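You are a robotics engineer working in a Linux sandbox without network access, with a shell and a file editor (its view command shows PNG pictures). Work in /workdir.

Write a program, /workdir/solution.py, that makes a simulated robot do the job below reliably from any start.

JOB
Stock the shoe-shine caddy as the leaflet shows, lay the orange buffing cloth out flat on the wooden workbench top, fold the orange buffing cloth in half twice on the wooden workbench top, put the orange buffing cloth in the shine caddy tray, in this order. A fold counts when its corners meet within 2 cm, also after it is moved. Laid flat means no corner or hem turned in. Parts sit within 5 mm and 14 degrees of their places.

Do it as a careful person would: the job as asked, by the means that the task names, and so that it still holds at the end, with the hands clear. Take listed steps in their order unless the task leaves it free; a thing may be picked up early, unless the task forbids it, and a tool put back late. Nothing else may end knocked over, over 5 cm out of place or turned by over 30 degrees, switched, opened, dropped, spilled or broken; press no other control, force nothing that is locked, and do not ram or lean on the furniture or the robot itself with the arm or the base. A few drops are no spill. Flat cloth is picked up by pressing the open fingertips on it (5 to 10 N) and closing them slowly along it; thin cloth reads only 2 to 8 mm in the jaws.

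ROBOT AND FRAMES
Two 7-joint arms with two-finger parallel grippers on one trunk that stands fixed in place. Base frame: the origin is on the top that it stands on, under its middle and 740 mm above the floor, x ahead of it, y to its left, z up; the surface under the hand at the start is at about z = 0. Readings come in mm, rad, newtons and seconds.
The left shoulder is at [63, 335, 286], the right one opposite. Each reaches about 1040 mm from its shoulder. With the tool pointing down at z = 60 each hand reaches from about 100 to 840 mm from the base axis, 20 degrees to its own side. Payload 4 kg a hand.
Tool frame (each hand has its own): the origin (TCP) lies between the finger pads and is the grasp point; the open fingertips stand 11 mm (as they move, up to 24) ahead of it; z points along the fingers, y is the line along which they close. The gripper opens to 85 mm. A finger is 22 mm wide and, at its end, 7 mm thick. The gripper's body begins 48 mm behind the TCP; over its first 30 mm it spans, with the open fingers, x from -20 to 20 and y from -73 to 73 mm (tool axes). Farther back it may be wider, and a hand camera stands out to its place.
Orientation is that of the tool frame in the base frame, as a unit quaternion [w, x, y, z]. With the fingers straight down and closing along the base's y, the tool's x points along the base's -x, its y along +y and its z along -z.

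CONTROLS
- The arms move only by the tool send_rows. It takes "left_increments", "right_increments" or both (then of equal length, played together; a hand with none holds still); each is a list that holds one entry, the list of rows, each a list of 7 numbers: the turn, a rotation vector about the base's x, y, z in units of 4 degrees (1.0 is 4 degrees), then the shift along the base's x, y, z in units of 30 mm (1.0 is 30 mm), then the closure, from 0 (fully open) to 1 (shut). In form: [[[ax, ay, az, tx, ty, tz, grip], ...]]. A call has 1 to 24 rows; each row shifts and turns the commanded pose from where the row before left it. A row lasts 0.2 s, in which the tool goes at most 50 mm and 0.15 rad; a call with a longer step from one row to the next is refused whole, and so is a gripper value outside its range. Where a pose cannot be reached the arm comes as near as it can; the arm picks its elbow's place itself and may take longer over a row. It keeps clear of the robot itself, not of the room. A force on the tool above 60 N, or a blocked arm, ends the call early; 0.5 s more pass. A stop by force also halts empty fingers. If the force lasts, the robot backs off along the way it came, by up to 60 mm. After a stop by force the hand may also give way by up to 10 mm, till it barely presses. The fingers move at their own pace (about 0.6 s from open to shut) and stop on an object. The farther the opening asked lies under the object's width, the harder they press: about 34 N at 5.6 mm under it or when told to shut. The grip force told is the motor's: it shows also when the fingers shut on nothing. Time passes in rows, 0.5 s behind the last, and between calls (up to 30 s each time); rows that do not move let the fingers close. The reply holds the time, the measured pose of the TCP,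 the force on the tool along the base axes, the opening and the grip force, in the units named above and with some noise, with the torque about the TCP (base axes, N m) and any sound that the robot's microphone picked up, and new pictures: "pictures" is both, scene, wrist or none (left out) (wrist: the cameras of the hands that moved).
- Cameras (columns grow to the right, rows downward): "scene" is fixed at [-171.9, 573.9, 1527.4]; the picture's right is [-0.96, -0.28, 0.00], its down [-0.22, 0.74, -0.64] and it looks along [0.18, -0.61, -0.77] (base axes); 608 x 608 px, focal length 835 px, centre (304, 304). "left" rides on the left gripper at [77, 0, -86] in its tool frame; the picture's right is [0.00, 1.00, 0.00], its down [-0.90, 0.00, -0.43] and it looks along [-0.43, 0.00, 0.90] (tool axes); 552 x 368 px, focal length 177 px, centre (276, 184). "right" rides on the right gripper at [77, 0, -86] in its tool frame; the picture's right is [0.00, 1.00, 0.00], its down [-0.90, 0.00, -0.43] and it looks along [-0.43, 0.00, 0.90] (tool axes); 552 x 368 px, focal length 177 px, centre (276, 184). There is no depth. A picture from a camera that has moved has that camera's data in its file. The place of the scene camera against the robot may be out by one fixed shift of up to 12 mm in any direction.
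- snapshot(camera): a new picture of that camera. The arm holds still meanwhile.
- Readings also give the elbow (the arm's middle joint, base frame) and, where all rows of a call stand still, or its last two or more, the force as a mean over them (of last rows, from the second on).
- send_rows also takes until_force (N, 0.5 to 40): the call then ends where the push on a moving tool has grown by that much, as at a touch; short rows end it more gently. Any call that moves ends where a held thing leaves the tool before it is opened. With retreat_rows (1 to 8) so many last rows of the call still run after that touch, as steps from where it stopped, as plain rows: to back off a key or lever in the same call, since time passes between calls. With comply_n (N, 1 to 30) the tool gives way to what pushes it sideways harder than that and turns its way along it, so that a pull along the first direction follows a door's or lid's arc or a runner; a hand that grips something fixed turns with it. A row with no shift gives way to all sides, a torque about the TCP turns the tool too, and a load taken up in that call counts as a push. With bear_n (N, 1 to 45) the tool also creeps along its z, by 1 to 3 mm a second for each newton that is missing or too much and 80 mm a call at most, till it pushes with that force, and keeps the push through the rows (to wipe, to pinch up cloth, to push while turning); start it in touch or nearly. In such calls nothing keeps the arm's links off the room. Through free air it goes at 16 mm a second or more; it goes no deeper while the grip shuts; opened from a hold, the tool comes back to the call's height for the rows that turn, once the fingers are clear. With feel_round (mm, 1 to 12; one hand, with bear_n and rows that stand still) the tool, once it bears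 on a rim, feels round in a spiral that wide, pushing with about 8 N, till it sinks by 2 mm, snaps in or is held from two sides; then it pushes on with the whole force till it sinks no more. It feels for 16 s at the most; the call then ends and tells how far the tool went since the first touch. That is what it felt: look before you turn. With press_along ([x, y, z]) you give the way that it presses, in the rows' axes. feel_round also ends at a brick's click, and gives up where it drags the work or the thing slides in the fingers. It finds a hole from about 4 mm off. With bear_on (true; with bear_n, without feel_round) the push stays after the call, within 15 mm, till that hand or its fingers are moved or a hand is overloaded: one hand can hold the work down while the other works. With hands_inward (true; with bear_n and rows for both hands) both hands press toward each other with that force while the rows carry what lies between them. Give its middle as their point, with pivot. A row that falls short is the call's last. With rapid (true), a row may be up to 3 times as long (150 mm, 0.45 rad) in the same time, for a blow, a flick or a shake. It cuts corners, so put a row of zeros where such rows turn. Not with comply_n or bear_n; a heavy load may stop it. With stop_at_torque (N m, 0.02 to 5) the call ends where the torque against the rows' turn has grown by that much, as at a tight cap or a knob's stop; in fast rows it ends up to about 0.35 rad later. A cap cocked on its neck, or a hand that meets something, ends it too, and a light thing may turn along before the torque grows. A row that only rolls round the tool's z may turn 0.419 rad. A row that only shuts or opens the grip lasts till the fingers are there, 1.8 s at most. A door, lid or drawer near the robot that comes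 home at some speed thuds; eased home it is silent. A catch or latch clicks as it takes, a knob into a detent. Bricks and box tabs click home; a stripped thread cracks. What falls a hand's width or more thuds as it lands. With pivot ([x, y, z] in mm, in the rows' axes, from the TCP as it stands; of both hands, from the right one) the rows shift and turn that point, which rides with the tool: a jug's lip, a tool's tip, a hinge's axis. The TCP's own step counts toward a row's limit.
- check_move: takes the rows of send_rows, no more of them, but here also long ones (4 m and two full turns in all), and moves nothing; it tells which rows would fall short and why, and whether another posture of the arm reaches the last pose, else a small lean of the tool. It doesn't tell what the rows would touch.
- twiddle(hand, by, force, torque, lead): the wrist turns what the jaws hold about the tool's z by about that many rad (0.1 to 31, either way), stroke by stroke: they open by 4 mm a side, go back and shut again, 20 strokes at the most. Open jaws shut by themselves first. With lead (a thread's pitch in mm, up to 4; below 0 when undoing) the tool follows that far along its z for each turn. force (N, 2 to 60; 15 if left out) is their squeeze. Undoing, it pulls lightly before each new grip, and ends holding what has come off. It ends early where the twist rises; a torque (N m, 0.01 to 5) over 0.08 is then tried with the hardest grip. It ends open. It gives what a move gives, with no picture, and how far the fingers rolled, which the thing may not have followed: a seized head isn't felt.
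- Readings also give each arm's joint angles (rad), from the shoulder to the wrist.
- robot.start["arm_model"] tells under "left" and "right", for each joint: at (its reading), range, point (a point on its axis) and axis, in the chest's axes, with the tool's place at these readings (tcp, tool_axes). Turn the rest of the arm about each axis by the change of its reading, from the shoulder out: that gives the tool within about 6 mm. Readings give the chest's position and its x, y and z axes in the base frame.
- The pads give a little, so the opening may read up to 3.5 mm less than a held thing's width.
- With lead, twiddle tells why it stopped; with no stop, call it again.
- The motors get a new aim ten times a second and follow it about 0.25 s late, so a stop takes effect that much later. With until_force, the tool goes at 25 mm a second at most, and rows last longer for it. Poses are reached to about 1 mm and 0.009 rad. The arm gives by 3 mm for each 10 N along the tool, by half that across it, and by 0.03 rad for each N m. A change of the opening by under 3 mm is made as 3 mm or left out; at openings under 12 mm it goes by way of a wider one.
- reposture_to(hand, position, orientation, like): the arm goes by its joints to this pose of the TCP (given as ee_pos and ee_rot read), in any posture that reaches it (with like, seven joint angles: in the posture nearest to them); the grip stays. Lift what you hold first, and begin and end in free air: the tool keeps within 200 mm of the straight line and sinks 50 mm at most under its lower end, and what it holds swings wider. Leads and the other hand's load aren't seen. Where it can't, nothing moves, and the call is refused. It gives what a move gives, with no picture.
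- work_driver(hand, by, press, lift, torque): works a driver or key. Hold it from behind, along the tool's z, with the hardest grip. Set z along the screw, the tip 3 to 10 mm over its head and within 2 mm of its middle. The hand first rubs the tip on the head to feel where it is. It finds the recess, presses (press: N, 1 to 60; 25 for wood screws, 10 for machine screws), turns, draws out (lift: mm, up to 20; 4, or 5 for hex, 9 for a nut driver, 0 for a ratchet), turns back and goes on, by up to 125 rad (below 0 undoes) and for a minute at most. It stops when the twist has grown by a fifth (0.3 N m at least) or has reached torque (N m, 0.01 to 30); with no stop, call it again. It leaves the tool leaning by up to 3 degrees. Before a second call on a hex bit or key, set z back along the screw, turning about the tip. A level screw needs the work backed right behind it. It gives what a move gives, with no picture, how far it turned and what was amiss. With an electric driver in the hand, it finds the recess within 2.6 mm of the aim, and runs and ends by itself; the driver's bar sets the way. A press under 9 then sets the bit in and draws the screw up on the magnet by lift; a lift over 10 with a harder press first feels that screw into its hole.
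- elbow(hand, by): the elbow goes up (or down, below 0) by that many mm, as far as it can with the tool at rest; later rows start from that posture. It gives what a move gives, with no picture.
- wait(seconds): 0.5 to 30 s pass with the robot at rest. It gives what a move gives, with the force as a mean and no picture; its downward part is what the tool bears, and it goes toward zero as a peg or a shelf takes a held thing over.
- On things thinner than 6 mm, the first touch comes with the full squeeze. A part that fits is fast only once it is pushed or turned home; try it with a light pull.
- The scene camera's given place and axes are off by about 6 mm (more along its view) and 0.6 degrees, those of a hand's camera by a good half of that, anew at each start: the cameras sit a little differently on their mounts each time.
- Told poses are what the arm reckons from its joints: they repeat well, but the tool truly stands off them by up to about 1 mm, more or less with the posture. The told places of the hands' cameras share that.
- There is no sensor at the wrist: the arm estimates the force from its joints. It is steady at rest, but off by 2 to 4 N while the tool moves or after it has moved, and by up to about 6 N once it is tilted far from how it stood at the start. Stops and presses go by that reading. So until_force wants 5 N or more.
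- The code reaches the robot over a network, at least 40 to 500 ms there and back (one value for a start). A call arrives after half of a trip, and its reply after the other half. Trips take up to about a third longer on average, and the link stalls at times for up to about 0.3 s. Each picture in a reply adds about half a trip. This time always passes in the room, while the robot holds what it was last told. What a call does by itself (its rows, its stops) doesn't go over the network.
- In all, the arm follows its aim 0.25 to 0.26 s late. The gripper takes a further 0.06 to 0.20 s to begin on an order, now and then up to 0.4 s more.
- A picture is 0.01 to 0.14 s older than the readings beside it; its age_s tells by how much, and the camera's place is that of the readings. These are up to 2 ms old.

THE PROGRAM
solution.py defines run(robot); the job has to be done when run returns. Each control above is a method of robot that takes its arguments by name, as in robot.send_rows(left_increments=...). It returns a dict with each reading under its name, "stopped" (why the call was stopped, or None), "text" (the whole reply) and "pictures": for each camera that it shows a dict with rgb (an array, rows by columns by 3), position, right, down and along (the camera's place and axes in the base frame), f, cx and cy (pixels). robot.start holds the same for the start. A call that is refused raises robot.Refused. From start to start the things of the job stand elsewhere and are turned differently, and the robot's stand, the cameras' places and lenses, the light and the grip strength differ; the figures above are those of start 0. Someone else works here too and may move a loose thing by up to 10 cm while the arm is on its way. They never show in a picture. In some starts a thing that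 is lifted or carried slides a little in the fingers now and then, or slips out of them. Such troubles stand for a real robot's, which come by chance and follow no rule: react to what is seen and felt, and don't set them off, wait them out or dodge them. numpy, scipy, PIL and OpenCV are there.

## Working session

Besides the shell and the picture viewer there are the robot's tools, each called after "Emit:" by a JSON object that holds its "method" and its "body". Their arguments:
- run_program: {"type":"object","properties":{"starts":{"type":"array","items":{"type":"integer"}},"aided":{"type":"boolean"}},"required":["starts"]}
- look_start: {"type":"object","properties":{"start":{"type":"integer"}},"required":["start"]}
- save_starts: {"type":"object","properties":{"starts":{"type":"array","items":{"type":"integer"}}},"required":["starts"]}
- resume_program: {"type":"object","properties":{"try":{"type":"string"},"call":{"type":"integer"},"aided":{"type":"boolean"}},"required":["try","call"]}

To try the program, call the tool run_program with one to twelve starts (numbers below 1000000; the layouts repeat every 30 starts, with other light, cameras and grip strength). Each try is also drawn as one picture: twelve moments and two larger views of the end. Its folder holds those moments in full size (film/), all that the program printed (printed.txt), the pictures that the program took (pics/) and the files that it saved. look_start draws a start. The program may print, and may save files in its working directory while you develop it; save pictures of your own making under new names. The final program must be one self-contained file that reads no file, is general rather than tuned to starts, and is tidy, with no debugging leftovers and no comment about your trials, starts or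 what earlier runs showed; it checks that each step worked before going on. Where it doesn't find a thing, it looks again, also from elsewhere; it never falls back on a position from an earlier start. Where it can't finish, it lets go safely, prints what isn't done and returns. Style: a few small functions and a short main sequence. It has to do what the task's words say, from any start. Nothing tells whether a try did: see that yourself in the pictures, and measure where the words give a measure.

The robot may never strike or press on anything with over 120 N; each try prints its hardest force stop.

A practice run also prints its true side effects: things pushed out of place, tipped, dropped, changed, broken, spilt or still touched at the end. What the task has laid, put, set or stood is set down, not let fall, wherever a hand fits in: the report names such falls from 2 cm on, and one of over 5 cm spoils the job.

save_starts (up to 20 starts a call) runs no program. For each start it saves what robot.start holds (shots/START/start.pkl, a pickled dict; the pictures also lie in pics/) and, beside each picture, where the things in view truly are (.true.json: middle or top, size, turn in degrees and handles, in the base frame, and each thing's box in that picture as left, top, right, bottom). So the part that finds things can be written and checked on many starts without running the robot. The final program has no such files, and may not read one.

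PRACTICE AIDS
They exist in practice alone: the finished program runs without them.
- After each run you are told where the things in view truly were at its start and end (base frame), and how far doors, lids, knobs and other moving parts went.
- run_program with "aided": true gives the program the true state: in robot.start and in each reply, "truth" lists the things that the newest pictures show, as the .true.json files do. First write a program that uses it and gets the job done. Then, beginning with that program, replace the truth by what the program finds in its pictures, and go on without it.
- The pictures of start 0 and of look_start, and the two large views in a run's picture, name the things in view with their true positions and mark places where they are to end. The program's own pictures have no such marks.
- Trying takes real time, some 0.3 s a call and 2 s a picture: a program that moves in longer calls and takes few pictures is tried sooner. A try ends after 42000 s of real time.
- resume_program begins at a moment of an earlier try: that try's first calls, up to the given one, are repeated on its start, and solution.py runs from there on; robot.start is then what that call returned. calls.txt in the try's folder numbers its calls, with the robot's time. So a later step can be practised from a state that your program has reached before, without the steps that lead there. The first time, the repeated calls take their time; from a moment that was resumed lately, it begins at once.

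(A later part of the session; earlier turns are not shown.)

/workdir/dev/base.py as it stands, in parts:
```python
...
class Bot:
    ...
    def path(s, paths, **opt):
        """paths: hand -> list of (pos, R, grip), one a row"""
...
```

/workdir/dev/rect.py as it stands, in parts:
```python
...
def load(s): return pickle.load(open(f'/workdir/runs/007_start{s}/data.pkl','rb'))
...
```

View /workdir/view/a.jpg

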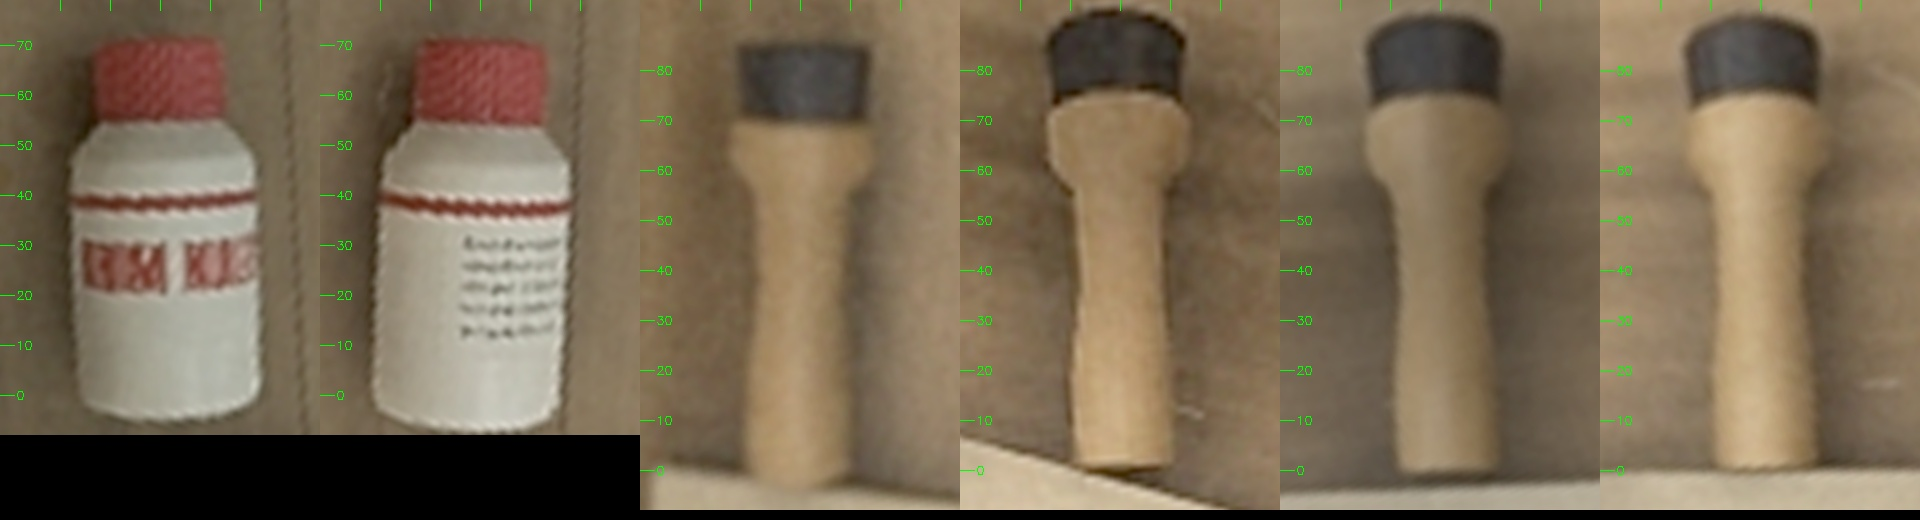

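```bash
cd /workdir && ls -la . dev runs | head -120 && cat dev/p0_head.py dev/p1_view.py
```

```text
.:
total 48
drwxr-xr-x  8 agent agent 4096 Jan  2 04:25 .
drwxr-xr-x 22 root  root  4096 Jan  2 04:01 ..
drwxr-xr-x  2 agent agent 4096 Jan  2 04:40 dev
drwxr-xr-x  2 agent agent 4096 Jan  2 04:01 pics
drwxr-xr-x 18 agent agent 4096 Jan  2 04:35 runs
drwxr-xr-x 32 agent agent 4096 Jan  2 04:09 shots
-rw-r--r--  1 agent agent 9159 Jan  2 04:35 solution.py
drwxr-xr-x  3 agent agent 4096 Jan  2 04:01 start0
drwxr-xr-x  2 agent agent 4096 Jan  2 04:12 view

dev:
total 88
drwxr-xr-x 2 agent agent 4096 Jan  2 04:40 .
drwxr-xr-x 8 agent agent 4096 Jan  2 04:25 ..
-rw-r--r-- 1 agent agent 7175 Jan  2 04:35 base.py
-rw-r--r-- 1 agent agent 1019 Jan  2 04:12 e1.py
-rw-r--r-- 1 agent agent  859 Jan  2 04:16 e2.py
-rw-r--r-- 1 agent agent 1049 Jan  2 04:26 e3.py
-rw-r--r-- 1 agent agent  347 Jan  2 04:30 e4.py
-rw-r--r-- 1 agent agent 1667 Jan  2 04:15 free.py
-rw-r--r-- 1 agent agent 1301 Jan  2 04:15 kin.py
-rwxr-xr-x 1 agent agent  239 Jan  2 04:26 last.sh
-rw-r--r-- 1 agent agent 1119 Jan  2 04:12 maps.py
-rw-r--r-- 1 agent agent  639 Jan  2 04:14 mont.py
-rw-r--r-- 1 agent agent 1136 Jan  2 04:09 montage.py
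-rw-r--r-- 1 agent agent 1082 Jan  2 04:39 mounts.pkl
-rw-r--r-- 1 agent agent  404 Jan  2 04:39 p0_head.py
-rw-r--r-- 1 agent agent 5814 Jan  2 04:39 p1_view.py
-rw-r--r-- 1 agent agent  652 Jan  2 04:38 rect.py
-rw-r--r-- 1 agent agent 1984 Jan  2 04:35 s1.py
-rw-r--r-- 1 agent agent 2324 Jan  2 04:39 t_cal.py
-rw-r--r-- 1 agent agent 1789 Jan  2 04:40 t_prof.py

runs:
total 72
drwxr-xr-x 18 agent agent 4096 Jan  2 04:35 .
drwxr-xr-x  8 agent agent 4096 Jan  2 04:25 ..
drwxr-xr-x  4 agent agent 4096 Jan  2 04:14 003_start0
drwxr-xr-x  4 agent agent 4096 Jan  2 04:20 004_start0
drwxr-xr-x  4 agent agent 4096 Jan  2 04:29 005_start0
drwxr-xr-x  4 agent agent 4096 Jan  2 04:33 006_start0
drwxr-xr-x  4 agent agent 4096 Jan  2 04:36 007_start1
drwxr-xr-x  4 agent agent 4096 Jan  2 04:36 007_start12
drwxr-xr-x  4 agent agent 4096 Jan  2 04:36 007_start14
drwxr-xr-x  4 agent agent 4096 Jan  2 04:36 007_start16
drwxr-xr-x  4 agent agent 4096 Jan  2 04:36 007_start18
drwxr-xr-x  4 agent agent 4096 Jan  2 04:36 007_start2
drwxr-xr-x  4 agent agent 4096 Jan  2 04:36 007_start20
drwxr-xr-x  4 agent agent 4096 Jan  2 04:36 007_start22
drwxr-xr-x  4 agent agent 4096 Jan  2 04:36 007_start23
drwxr-xr-x  4 agent agent 4096 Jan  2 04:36 007_start26
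drwxr-xr-x  4 agent agent 4096 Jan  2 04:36 007_start3
drwxr-xr-x  4 agent agent 4096 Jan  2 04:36 007_start6
"""Stocks the shoe-shine caddy, then lays the buffing cloth flat, folds it twice and puts it in the tray.

Lengths are in mm and angles in rad, in the robot's base frame unless a name says otherwise.
"""
from itertools import combinations, product

import cv2
import numpy as np
from scipy import ndimage
from scipy.spatial.transform import Rotation

UP = np.array([0.0, 0.0, 1.0])
EDGE_STRENGTH = 0.5


# ---------------------------------------------------------------- geometry and pictures

def unit(v):
    v = np.asarray(v, float)
    return v / np.maximum(np.linalg.norm(v, axis=-1, keepdims=True), 1e-9)


def turn(rotvec):
    return Rotation.from_rotvec(rotvec).as_matrix()


def heading(angle):
    return np.array([np.cos(angle), np.sin(angle), 0.0])


def bearing(v):
    return np.arctan2(v[1], v[0])


def at_height(point, z):
    return np.array([point[0], point[1], z], float)


class Frame:
    """A place on the bench: an origin and a turn about the vertical."""

    def __init__(self, x, y, yaw):
        self.origin, self.yaw, self.axes = np.array([x, y, 0.0]), yaw, turn(UP * yaw)

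    def world(self, local):
        return np.asarray(local, float) @ self.axes.T + self.origin

    def local(self, world):
        return (np.asarray(world, float) - self.origin) @ self.axes


class View:
    """A picture and its camera; mount is the camera's shift and turn against its told place."""

    def __init__(self, picture, mount=np.zeros(6)):
        told = np.array([picture['right'], picture['down'], picture['along']], float)
        self.picture, self.f = picture, picture['f']
        self.rgb = picture['rgb']
        self.middle = np.array([picture['cx'], picture['cy']]) - 0.5
        self.axes = turn(mount[3:]) @ told
        self.eye = picture['position'] + mount[:3] @ told

    def project(self, points):
        d = (np.asarray(points, float) - self.eye) @ self.axes.T
        return self.middle + self.f * d[..., :2] / np.maximum(d[..., 2:], 1.0)

    def ray(self, pixel):
        d = (np.asarray(pixel, float) - self.middle) / self.f
        return unit(d @ self.axes[:2] + self.axes[2])

    def on_level(self, pixel, z):
        ray = self.ray(pixel)
        return self.eye + ray * (z - self.eye[2]) / np.minimum(ray[..., 2:], -1e-3)


def sample(image, pixels):
    """The image's values at the pixels (any array of column, row pairs); zero outside it."""
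    flat = np.asarray(pixels, np.float32).reshape(-1, 2)
    padded = np.resize(flat, (len(flat) // 1024 + 1, 1024, 2))
    values = cv2.remap(image, padded, None, cv2.INTER_LINEAR)
    return values.reshape(-1, *image.shape[2:])[:len(flat)].reshape(pixels.shape[:-1] + image.shape[2:])


def line(a, b, count):
    """Points along a straight edge, each with its direction."""
    a, b = np.array(a, float), np.array(b, float)
    share = (np.arange(count)[:, None] + 0.5) / count
    return np.stack([a + share * (b - a), np.tile(unit(b - a), (count, 1))], 1)


def circle(centre, radius, count):
    """Points round a level circle, each with its direction."""
    angle = np.arange(count) * 2 * np.pi / count
    out = np.stack([np.cos(angle), np.sin(angle), 0 * angle], 1)
    return np.stack([centre + radius * out, np.cross(UP, out)], 1)


def placed(edges, axes, origin):
    moved = edges @ axes.T
    moved[:, 0] += origin
    return moved


def nearest_edges(image, pixels, normals, reach):
    """How far along each normal the clearest edge lies, and how strong it is."""
    steps = np.arange(-reach - 1, reach + 1.01, 0.5)
    along = normals[:, ::-1] * [1, -1]
    lines = pixels[:, None] + steps[:, None] * normals[:, None]
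    profile = sum(sample(image, lines + side * along[:, None]) for side in (-1, 0, 1)) / 3
    slope = np.linalg.norm(profile[:, 2:] - profile[:, :-2], axis=-1)
    peak = (slope[:, 1:-1] >= slope[:, :-2]) & (slope[:, 1:-1] >= slope[:, 2:])
    merit = slope[:, 1:-1] * peak * np.exp(-0.7 * (steps[2:-2] / reach) ** 2)
    rows, best = np.arange(len(pixels)), merit.argmax(1) + 1
    before, top, after = slope[rows, best - 1], slope[rows, best], slope[rows, best + 1]
    shift = np.clip(0.25 * (before - after) / np.minimum(before - 2 * top + after, -1e-6), -0.5, 0.5)
    return steps[best + 1] + shift, top * (merit.max(1) > 0)


def fit_edges(outline, guess, spread, images, reaches):
    """Moves a model till its outline lies on the edges in the images.

    outline(x) gives, for each image, the pixels of the edge points and of their neighbours along
    the edge, and which of them can be seen. Returns x and the share of the outline that is borne out.
    """
    guess, spread = np.array(guess, float), np.array(spread, float)
    x = guess.copy()
    for reach in reaches:
        drawn = outline(x)
        normals = [unit(ends[:, 1] - ends[:, 0])[:, ::-1] * [1, -1] for ends, _ in drawn]
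        found = [nearest_edges(image, ends[:, 0], normal, reach)
                 for image, (ends, _), normal in zip(images, drawn, normals)]
        offset, strength = np.concatenate(found, axis=1)
        seen, normals = np.concatenate([seen for _, seen in drawn]), np.concatenate(normals)

        def across(state):
            return (np.concatenate([ends[:, 0] for ends, _ in outline(state)]) * normals).sum(1)

        now = across(x)
        slopes = np.stack([(across(x + 0.01 * step) - now) / 0.01 for step in np.diag(spread)], 1)
        trust, step = seen * np.clip(strength / EDGE_STRENGTH, 0, 1) ** 2, np.zeros(len(x))
        for _ in range(5):
            weight = trust / (1 + ((offset - slopes @ step) / (0.25 * reach)) ** 2)
            step = np.linalg.solve(slopes.T @ (slopes * weight[:, None]) + 4 * np.eye(len(x)),
                                   slopes.T @ (weight * offset) - 4 * (x - guess) / spread)
        x = x + step * spread
    agreed = trust * np.exp(-(offset - slopes @ step) ** 2)
    return x, agreed.sum() / max(seen.sum(), 1)


def drawn_in(view, edges):
    return view.project(np.stack([edges[:, 0], edges[:, 0] + edges[:, 1]], 1))


def edge_image(rgb):
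    """A smoothed picture in which edges in the shade count nearly as much as those in the light."""
    return cv2.GaussianBlur(np.sqrt(rgb.astype(np.float32) + 10), (0, 0), 0.6)
```

```bash
cd /workdir && cat dev/base.py dev/kin.py dev/t_cal.py dev/s1.py dev/rect.py dev/mont.py dev/last.sh
```

```text
import numpy as np, cv2
from scipy.spatial.transform import Rotation as Rot

def unit(v):
    v = np.asarray(v, float)
    return v / np.linalg.norm(v)

def frame(z, y):
    z = unit(z); y = np.asarray(y, float); y = unit(y - z * (y @ z))
    return np.column_stack([np.cross(y, z), y, z])

def down(yaw=0.0, pitch=0.0):
    """fingers down; yaw deg about z; pitch>0: fingers point away from the camera side"""
    return (Rot.from_euler('z', yaw, degrees=True) * Rot.from_euler('y', -pitch, degrees=True)).as_matrix() @ np.diag([-1., 1, -1])

class Bot:
    def __init__(s, robot):
        s.r = robot; s.last = robot.start
        s.grip = {h: 0.0 if robot.start[h + '_finger_gap'] > 80 else (1.0 if robot.start[h+'_grasp_force']>5 else 1-robot.start[h + '_finger_gap']/85) for h in ('left', 'right')}
    def pos(s, h): return np.array(s.last[h + '_ee_pos'], float)
    def rot(s, h):
        w, x, y, z = s.last[h + '_ee_rot']; return Rot.from_quat([x, y, z, w]).as_matrix()
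    def keep(s, rep):
        s.last = {**s.last, **rep}
        for l in rep['text'].split('\n'):
            if not l.startswith(('time_s', 'left_', 'right_', 'chest', 'left joints', 'right joints')): print('  !', rep.get('time_s'), bool(rep.get('stopped')), l[:200])
        return rep
    def path(s, paths, **opt):
        """paths: hand -> list of (pos, R, grip), one a row"""
        n = len(next(iter(paths.values())))
        rows = {}
        for h, P in paths.items():
            p, R = s.pos(h), s.rot(h); rows[h] = []
            for q, Q, g in P:
                rv = Rot.from_matrix(Q @ R.T).as_rotvec()
                rows[h].append([*(np.degrees(rv) / 4), *((q - p) / 30), float(g)]); p, R = q, Q
        pics = opt.pop('pictures', None)
        for k in range(0, n, 24):
            o = dict(opt)
            if pics and k + 24 >= n: o['pictures'] = pics
            rep = s.keep(s.r.send_rows(**{h + '_increments': [[[float(x) for x in r] for r in rows[h][k:k + 24]]] for h in rows}, **o))
            for h in rows: s.grip[h] = rows[h][k:k + 24][-1][6]
            if rep['stopped']: break
        return rep
    def go(s, goals, step=40, turn=0.13, rows=1, **opt):
        """goals: hand -> (pos, R, grip) with None for unchanged"""
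        G = {}; n = rows
        for h, g in goals.items():
            g = list(g) + [None] * 3
            p, R = s.pos(h), s.rot(h)
            q = p if g[0] is None else np.array(g[0], float); Q = R if g[1] is None else g[1]
            rv = Rot.from_matrix(Q @ R.T).as_rotvec()
            n = max(n, int(np.ceil(np.linalg.norm(q - p) / step)), int(np.ceil(np.linalg.norm(rv) / turn)))
            G[h] = (p, R, q, rv, s.grip[h], s.grip[h] if g[2] is None else g[2])
        return s.path({h: [(p + (q - p) * t, Rot.from_rotvec(rv * t).as_matrix() @ R, g0 + (g1 - g0) * t) for t in np.arange(1, n + 1) / n] for h, (p, R, q, rv, g0, g1) in G.items()}, **opt)
    def move(s, h, p=None, R=None, g=None, **opt): return s.go({h: (p, R, g)}, **opt)
    def snap(s, cam):
        rep = s.r.snapshot(camera=cam); s.keep(rep); return rep['pictures'][cam]
    def show(s, h, tag=''):
        L = s.last
        print(tag, h, 't', L['time_s'], 'p', L[h + '_ee_pos'], 'F', L[h + '_contact_force'], 'gap', L[h + '_finger_gap'], 'gf', L[h + '_grasp_force'], 'q', np.round(L[h + '_joint angles'], 2).tolist())
    def truth(s, name):
        for t in s.last.get('truth', []) if isinstance(s.last.get('truth'), list) else s.last['truth']['things']:
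            if name in t['name']: return t
    def cloth(s, tag=''):
        c = s.truth('cloth')
        if c is None: print(tag, 'cloth not seen'); return
        k = np.array(c['own_corners'])
        print(tag, 't', s.last['time_s'], 'own', k.astype(int).tolist(), 'open', c['lies_open'], 'top', c['top_z'], {a: b for a, b in c.items() if a not in ('name', 'centre', 'corners', 'top_z', 'own_corners', 'lies_open')})
        return k
    def pinch(s, h, p, R, g=0.5, n=7, rows=8):
        s.move(h, [p[0], p[1], 45], R, g)
        s.move(h, [p[0], p[1], 10], step=10, until_force=6)
        s.move(h, None, None, 1.0, rows=rows, bear_n=n); s.show(h, 'pinch')
    def transit(s, goals, step=45, **opt):
        """goals: hand -> (pos, R, grip); the turn about the vertical keeps the wrist in range"""
        G = {}; n = 1
        for h, (q, Q, g) in goals.items():
            p, R = s.pos(h), s.rot(h); q = np.array(q, float)
            (t0, a0), (t1, a1) = split(h, p, R), split(h, q, Q)
            n = max(n, np.linalg.norm(q - p) / step, (abs(a1 - a0) + np.linalg.norm(t1 - t0)) / 0.14)
            G[h] = (p, q, t0, t1, a0, a1, s.grip[h] if g is None else g)
        n = int(np.ceil(n))
        return s.path({h: [(p + (q - p) * t, join(t0 + (t1 - t0) * t, a0 + (a1 - a0) * t), g) for t in np.arange(1, n + 1) / n] for h, (p, q, t0, t1, a0, a1, g) in G.items()}, **opt)
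    def pinch2(s, T, g=0.5, n=7, rows=8):
        s.go({h: ([p[0], p[1], 45], None, g) for h, p in T.items()})
        for h, p in T.items():
            s.move(h, [p[0], p[1], 10], step=10, until_force=6)
            s.move(h, None, None, 1.0, rows=rows, bear_n=n); s.show(h, 'pinch')
BASE = {'left': np.array([60, 330.]), 'right': np.array([60, -330.])}
FLIP = np.diag([-1., 1, -1])
def join(lean, yaw): return Rot.from_rotvec(lean).as_matrix() @ Rot.from_rotvec([0, 0, yaw]).as_matrix() @ FLIP
def split(h, p, R):
    ax = np.cross([0, 0, -1], R[:, 2]); a = np.arctan2(np.linalg.norm(ax), -R[2, 2]); lean = ax / (np.linalg.norm(ax) + 1e-9) * a
    M = Rot.from_rotvec(-lean).as_matrix() @ R @ FLIP
    w = (p - 310 * R[:, 2])[:2] - BASE[h]; az = np.arctan2(w[1], w[0])
    return lean, az + (np.arctan2(M[1, 0], M[0, 0]) - az) % (2 * np.pi)
def top_view(P, x0=480, y0=330, n=(480, 660), s=1.0, z=0):
    X, Y = np.meshgrid(x0 - np.arange(n[0]) * s, y0 - np.arange(n[1]) * s, indexing='ij')
    d = np.stack([X, Y, X * 0 + z], -1) - P['position']; w = np.maximum(d @ P['along'], 1)
    return cv2.remap(P['rgb'], (P['cx'] - .5 + P['f'] * (d @ P['right']) / w).astype('f4'), (P['cy'] - .5 + P['f'] * (d @ P['down']) / w).astype('f4'), cv2.INTER_CUBIC)
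def look(b, tag, h='left', at=(230, 0), yaw=20, z=330):
    o = 'right' if h == 'left' else 'left'
    b.transit({h: ([*at, z], down(yaw), 0), o: ([260, -480, 340] if o == 'right' else [330, 330, 340], down(200), 0)})
    P = b.snap(h); k = b.cloth(tag); T = top_view(P)[:, :, ::-1].copy()
    for i, c in enumerate(k): cv2.putText(T, str(i), (int(330 - c[1]), int(480 - c[0])), 0, .5, (255, 0, 0), 1); cv2.circle(T, (int(330 - c[1]), int(480 - c[0])), 2, (255, 0, 0), -1)
    cv2.imwrite(f'top_{tag}.png', T); return k
def qpinch(b, T, g=0.5, n=7, rows=5):
    b.go({h: ([p[0], p[1], 60], None, g) for h, p in T.items()})
    b.go({h: ([p[0], p[1], 27], None, g) for h, p in T.items()}, step=15)
    t = b.last['time_s']
    b.go({h: (None, None, g) for h in T}, rows=2, bear_n=n)
    for h in T: b.show(h, 'bear')
    b.go({h: (None, None, 1.0) for h in T}, rows=rows, bear_n=n)
    for h in T: b.show(h, 'pinch')
def release(b, hs, g=0.7):
    b.go({h: (None, None, g) for h in hs}, rows=2)
    b.go({h: (b.pos(h) + [0, 0, 130], None, None) for h in hs}, step=30)
import numpy as np, pickle
from scipy.spatial.transform import Rotation as Rot
from scipy.optimize import least_squares
exec(open('/workdir/dev/base.py').read())
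st=pickle.load(open('/workdir/shots/0/start.pkl','rb'))
AM=st['arm_model']; CH=np.array([0,0,285.8])
def fk(h,q,pts=False):
    m=AM[h]; R=np.eye(3); t=np.zeros(3); P=[];A=[]
    for a,p,d in zip(m['axis'],m['point'],np.array(q)-m['at']):
        a=np.array(a);p=np.array(p)
        P.append(R@p+t+CH);A.append(R@a)
        r=Rot.from_rotvec(a*d).as_matrix()
        t=R@(p-r@p)+t; R=R@r
    p=R@np.array(m['tcp'])+t+CH; Q=R@np.array(m['tool_axes']).T
    return (p,Q,np.array(P),np.array(A)) if pts else (p,Q)
def ik(h,p,Q,q0=None):
    m=AM[h]; rg=np.array(m['range']); q0=np.array(m['at'] if q0 is None else q0)
    def f(q):
        a,B=fk(h,q); return np.r_[a-p,200*Rot.from_matrix(B@Q.T).as_rotvec(),(q[2])*0.5]
    r=least_squares(f,np.clip(q0,rg[:,0]+.01,rg[:,1]-.01),bounds=(rg[:,0],rg[:,1]))
    return r.x,np.linalg.norm(r.fun[:6])
if __name__=='__main__':
    print(fk('right',[-1.031, 0.049, 0.281, 2.424, -0.023, 0.67, -1.813],True))
    for y in(-462,-525,-580,-622):
      for tilt in(0,10,20,30,40):
        q,e=ik('right',np.array([37,y,50]),down(-90,-tilt),[-1.5,0.1,0,2.3,0,0.7,0]); print(y,tilt,q.round(2),round(e,1))
import sys;sys.path.insert(0,'/workdir/dev')
from rect import load
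for f in('p0_head','p1_view'): exec(open(f'/workdir/dev/{f}.py').read())
SS=[1,2,3,6,12,14,16,18,20,22,23,26]
def finger_edges(g=42.6,t=7,tip=11,w=11):
    return np.concatenate([line(np.array(a)*[1,s,1],np.array(b)*[1,s,1],n) for s in(1,-1) for a,b,n in
      (((w,g+1,tip),(w,g+t-1,tip),8),((w-2,g,tip),(2-w,g,tip),12),((-w,g,tip-2),(-w,g,-22),20),((w,g+t,tip-1),(w,g+t,tip-6),5))])
def caddy_edges(g):
    u1,u2,u3,u4,v,r1,r3,r4,rd,zt,zf,vw,wt=g
    E=[circle([u,v,zt],r,n) for u,r,n in((u1,r1,36),(u2,r1,36),(u3,r3,28),(u4,r4,20))]+[circle([u,v,zf],rd,30) for u in(u1,u2)]
    E+=[line([-105,-146,zt],[105,-146,zt],20),line([112,-140,zt],[112,vw-5,zt],8),line([112,vw+5,44],[112,140,44],16),line([-100,vw,44],[100,vw,44],16),line([-100,vw+wt,44],[100,vw+wt,44],16),line([112-wt,vw+12,44],[112-wt,130,44],16)]
    return np.concatenate(E)
G0=np.array([-74,-10.5,43.9,86.8,-110.5,27.8,18.8,10.8,19.8,28,19,-74.8,7.])
GS=[];M={}
for s in SS:
    D,T=load(s);R=[d for d in D if d['side']=='right']
    bright=np.percentile([d['pic']['rgb'] for d in R[:5]],100,axis=0)
    d=R[2];E=placed(finger_edges(),d['rot'],d['pos'])
    out=lambda x:[(drawn_in(View(d['pic'],np.r_[x,0,0,0]),E),np.ones(len(E)))]
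    img=edge_image(bright)
    x,q=max((fit_edges(out,g,[5,5,5],[img],[6,4,3,2,2]) for g in product((-4,4),(-4,4),(0,))),key=lambda r:r[1])
    V=[d for d in R if d['tag'][:5] in('wells','parts')]
    c=T['wooden shine caddy'];F=Frame(*c['centre'][:2],np.radians(c['yaw']))
    def out2(p):
        F2=Frame(F.origin[0]+p[6],F.origin[1]+p[7],F.yaw+p[8])
        E2=placed(caddy_edges(p[9:]),F2.axes,F2.origin);o=[]
        for v in V:
            e=drawn_in(View(v['pic'],p[:6]),E2);o.append((e,(e[:,0,1]<205)&(e[:,0,1]>5)&(e[:,0,0]>5)&(e[:,0,0]<546)))
        return o+[(drawn_in(View(d['pic'],p[:6]),E),np.ones(len(E)))]
    p,q2=fit_edges(out2,np.r_[x,0,0,0,0,0,0,G0],np.r_[3,3,3,.008,.008,.008,.5,.5,.002,np.ones(13)*.7],[edge_image(v['pic']['rgb']) for v in V]+[img],[5,4,3,3,2,2,1.5])
    print(s,x.round(1),round(q,2),'|',p[:3].round(1),np.degrees(p[3:6]).round(2),p[6:8].round(1),round(q2,2));GS.append(p[9:]);M[s]=p[:6]
print(np.median(GS,0).round(1));print(np.std(GS,0).round(1))
import pickle;pickle.dump(M,open('/workdir/dev/mounts.pkl','wb'))
def run(robot):
    import pickle
    b = Bot(robot); D = []; T = {}
    def shot(h, tag, p, R):
        r = b.transit({h: (p, R, 0)}, pictures='wrist')
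        for t in r['truth']: T[t['name']] = t
        D.append(dict(tag=tag, side=h, pic=r['pictures'][h], pos=b.pos(h), rot=b.rot(h), gap=r[h + '_finger_gap'], q=r[h + '_joint angles']))
        e = np.linalg.norm(b.pos(h) - p)
        if e > 3: print('short', tag, e, r[h + '_joint angles'])
    b.go({h: ([*b.pos(h)[:2], 400], None, 0) for h in ('left', 'right')})
    b.transit({'left': ([300, 250, 400], down(90), 0)})
    shot('right', 'survey', [300, -620, 430], down(90))
    c = T['wooden shine caddy']; a = c['yaw']; e1 = np.array([np.cos(np.radians(a)), np.sin(np.radians(a)), 0]); e2 = np.array([-e1[1], e1[0], 0]); o = np.array([*c['centre'][:2], 0])
    at = lambda u, v, z: o + u * e1 + v * e2 + [0, 0, z]
    shot('right', 'parts0', at(230, 110, 300), down(a + 180))
    shot('right', 'parts1', at(230, -90, 230), down(a + 180))
    for n in ('black polish tin', 'tan polish tin', 'leather cream bottle', 'polish dauber'):
        p = np.array(T[n]['centre']); z = 150
        shot('right', n + '0', [p[0], p[1], z], down(a + 180))
        shot('right', n + '1', [p[0], p[1], z], down(a + 180 + (70 if (p - o) @ e2 < 100 else -70)))
    shot('right', 'wells0', at(50, -110, 140), down(a + 180, 10))
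    shot('right', 'wells1', at(20, -130, 170), down(a + 100, 0))
    shot('right', 'wells2', at(30, -70, 170), down(a + 260, 0))
    b.move('right', [*b.pos('right')[:2], 400])
    b.transit({'right': ([300, -600, 400], down(120), 0)})
    shot('left', 'bench0', [250, 130, 420], down(0))
    shot('left', 'bench1', [230, -100, 400], down(0))
    shot('left', 'bench2', [200, -100, 400], down(90))
    b.transit({'left': ([300, 250, 400], down(90), 0)})
    shot('right', 'bench3', [300, -250, 420], down(180))
    shot('right', 'bench4', [230, -100, 400], down(180))
    pickle.dump((D, T), open('data.pkl', 'wb'))
import pickle,numpy as np,cv2
def load(s): return pickle.load(open(f'/workdir/runs/007_start{s}/data.pkl','rb'))
def rect(P,o,e1,e2,n,s,z):
    I,J=np.meshgrid(np.arange(n[0]),np.arange(n[1]))
    X=np.array([o[0],o[1],z])+((I-n[0]/2)*s)[...,None]*e1+((n[1]/2-J)*s)[...,None]*e2
    d=X-P['position'];w=np.maximum(d@P['along'],1)
    return cv2.remap(P['rgb'],(P['cx']-.5+P['f']*(d@P['right'])/w).astype('f4'),(P['cy']-.5+P['f']*(d@P['down'])/w).astype('f4'),cv2.INTER_CUBIC)[:,:,::-1].copy()
def proj(P,X):
    d=np.array(X,float)-P['position'];z=d@P['along'];return np.stack([P['cx']-.5+P['f']*(d@P['right'])/z,P['cy']-.5+P['f']*(d@P['down'])/z],-1)
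import sys,cv2,numpy as np,glob
# mont.py cols scale files...
cols=int(sys.argv[1]);sc=float(sys.argv[2]);fs=sys.argv[3:]
ims=[cv2.imread(f) for f in fs]
H=max(i.shape[0] for i in ims);W=max(i.shape[1] for i in ims)
out=[]
for f,i in zip(fs,ims):
    o=np.zeros((H,W,3),np.uint8);o[:i.shape[0],:i.shape[1]]=i
    o=cv2.resize(o,None,fx=sc,fy=sc,interpolation=cv2.INTER_CUBIC if sc>1 else cv2.INTER_AREA)
    cv2.putText(o,f.split('/')[-1][:-4],(5,18),0,0.55,(0,255,0),2);out.append(o)
while len(out)%cols: out.append(out[0]*0)
cv2.imwrite('/workdir/view/a.jpg',np.vstack([np.hstack(out[k:k+cols]) for k in range(0,len(out),cols)]),[1,90])
#!/bin/bash
# last.sh n cols scale : montage of the last n pictures of the newest run
R=$(ls -d /workdir/runs/* | tail -1); date; echo $R
python3 /workdir/dev/mont.py $2 $3 $(ls $R/pics/*.png | grep -v 000_ | grep -E "${4:-.}" | tail -$1)
```

View /workdir/start0/pics/000_scene.png

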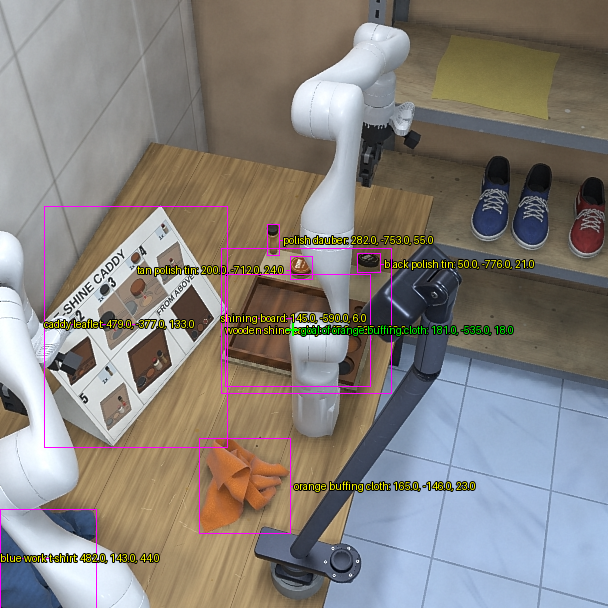

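```bash
cd /workdir && cat > dev/t_m.py <<'E'
import sys;sys.path.insert(0,'/workdir/dev')
from rect import *
tag=sys.argv[1];SS=[1,2,3,6,12,14,16,18,20,22,23,26]
ims=[]
for s in SS:
    D,T=load(s);d=[d for d in D if d['tag']==tag][0]
    im=d['pic']['rgb'][:240,:,::-1].copy();cv2.putText(im,str(s),(5,18),0,.6,(0,255,0),2);ims.append(im)
cv2.imwrite('/workdir/view/a.jpg',np.vstack([np.hstack(ims[k:k+3]) for k in range(0,12,3)]),[1,92])
E
python3 dev/t_m.py survey; python3 - <<'E'
import sys;sys.path.insert(0,'/workdir/dev')
from rect import *
D,T=load(2)
for k,v in T.items(): print(v)
E
```

```text
{'name': 'black polish tin', 'centre': [435.0, -764.0, 24.0], 'size': [54.0, 54.0, 24.0], 'yaw': -63.0, 'tilt': 0, 'foot_top_z': [12.0, 36.0]}
{'name': 'tan polish tin', 'centre': [516.0, -690.0, 24.0], 'size': [54.0, 54.0, 24.0], 'yaw': -40.0, 'tilt': 0, 'foot_top_z': [12.0, 36.0]}
{'name': 'leather cream bottle', 'centre': [631.0, -751.0, 18.0], 'size': [36.0, 36.0, 71.0], 'yaw': -137.0, 'tilt': 90, 'foot_top_z': [-3.0, 39.0]}
{'name': 'polish dauber', 'centre': [668.0, -535.0, 13.0], 'size': [28.0, 28.0, 86.0], 'yaw': -27.0, 'tilt': 86, 'foot_top_z': [-6.0, 32.0]}
{'name': 'orange buffing cloth', 'centre': [213.0, -203.0, 18.0], 'corners': [[245.0, -100.0, 10.0], [138.0, -141.0, 1.0], [173.0, -308.0, 13.0], [300.0, -219.0, 12.0]], 'top_z': 61.0, 'own_corners': [[165.0, -217.0, 1.0], [173.0, -308.0, 13.0], [218.0, -155.0, 10.0], [153.0, -101.0, 1.0]], 'lies_open': 0.25}
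{'name': 'wooden workbench top', 'top': [410.0, -283.0, 0.0], 'size': [1450.0, 790.0], 'yaw': -45.0}
{'name': 'shine caddy tray', 'top': [436.0, -533.0, 18.0], 'size': [210.0, 206.0], 'yaw': -45.0}
{'name': 'blue work t-shirt', 'centre': [169.0, 159.0, 44.0], 'corners': [[300.0, 148.0, 2.0], [160.0, 257.0, 61.0], [55.0, 145.0, 3.0], [228.0, 9.0, 7.0]], 'top_z': 144.0, 'own_corners': [[108.0, 87.0, 4.0], [163.0, 180.0, 2.0], [203.0, 11.0, 12.0], [78.0, 152.0, 1.0]], 'lies_open': 0.12, 'neck': [270.0, 214.0, 4.0]}
{'name': 'wooden shine caddy', 'centre': [410.0, -558.0, 28.0], 'size': [224.0, 292.0, 32.0], 'yaw': -45.0, 'tilt': 0, 'foot_top_z': [12.0, 44.0]}
{'name': 'shining board', 'centre': [449.0, -597.0, 6.0], 'size': [350.0, 310.0, 12.0], 'yaw': -45.0, 'tilt': 0, 'foot_top_z': [0.0, 12.0]}
{'name': 'caddy leaflet', 'centre': [514.0, -210.0, 133.0], 'size': [420.0, 193.0, 265.0], 'yaw': -30.0, 'tilt': 0, 'foot_top_z': [0.0, 265.0]}
```

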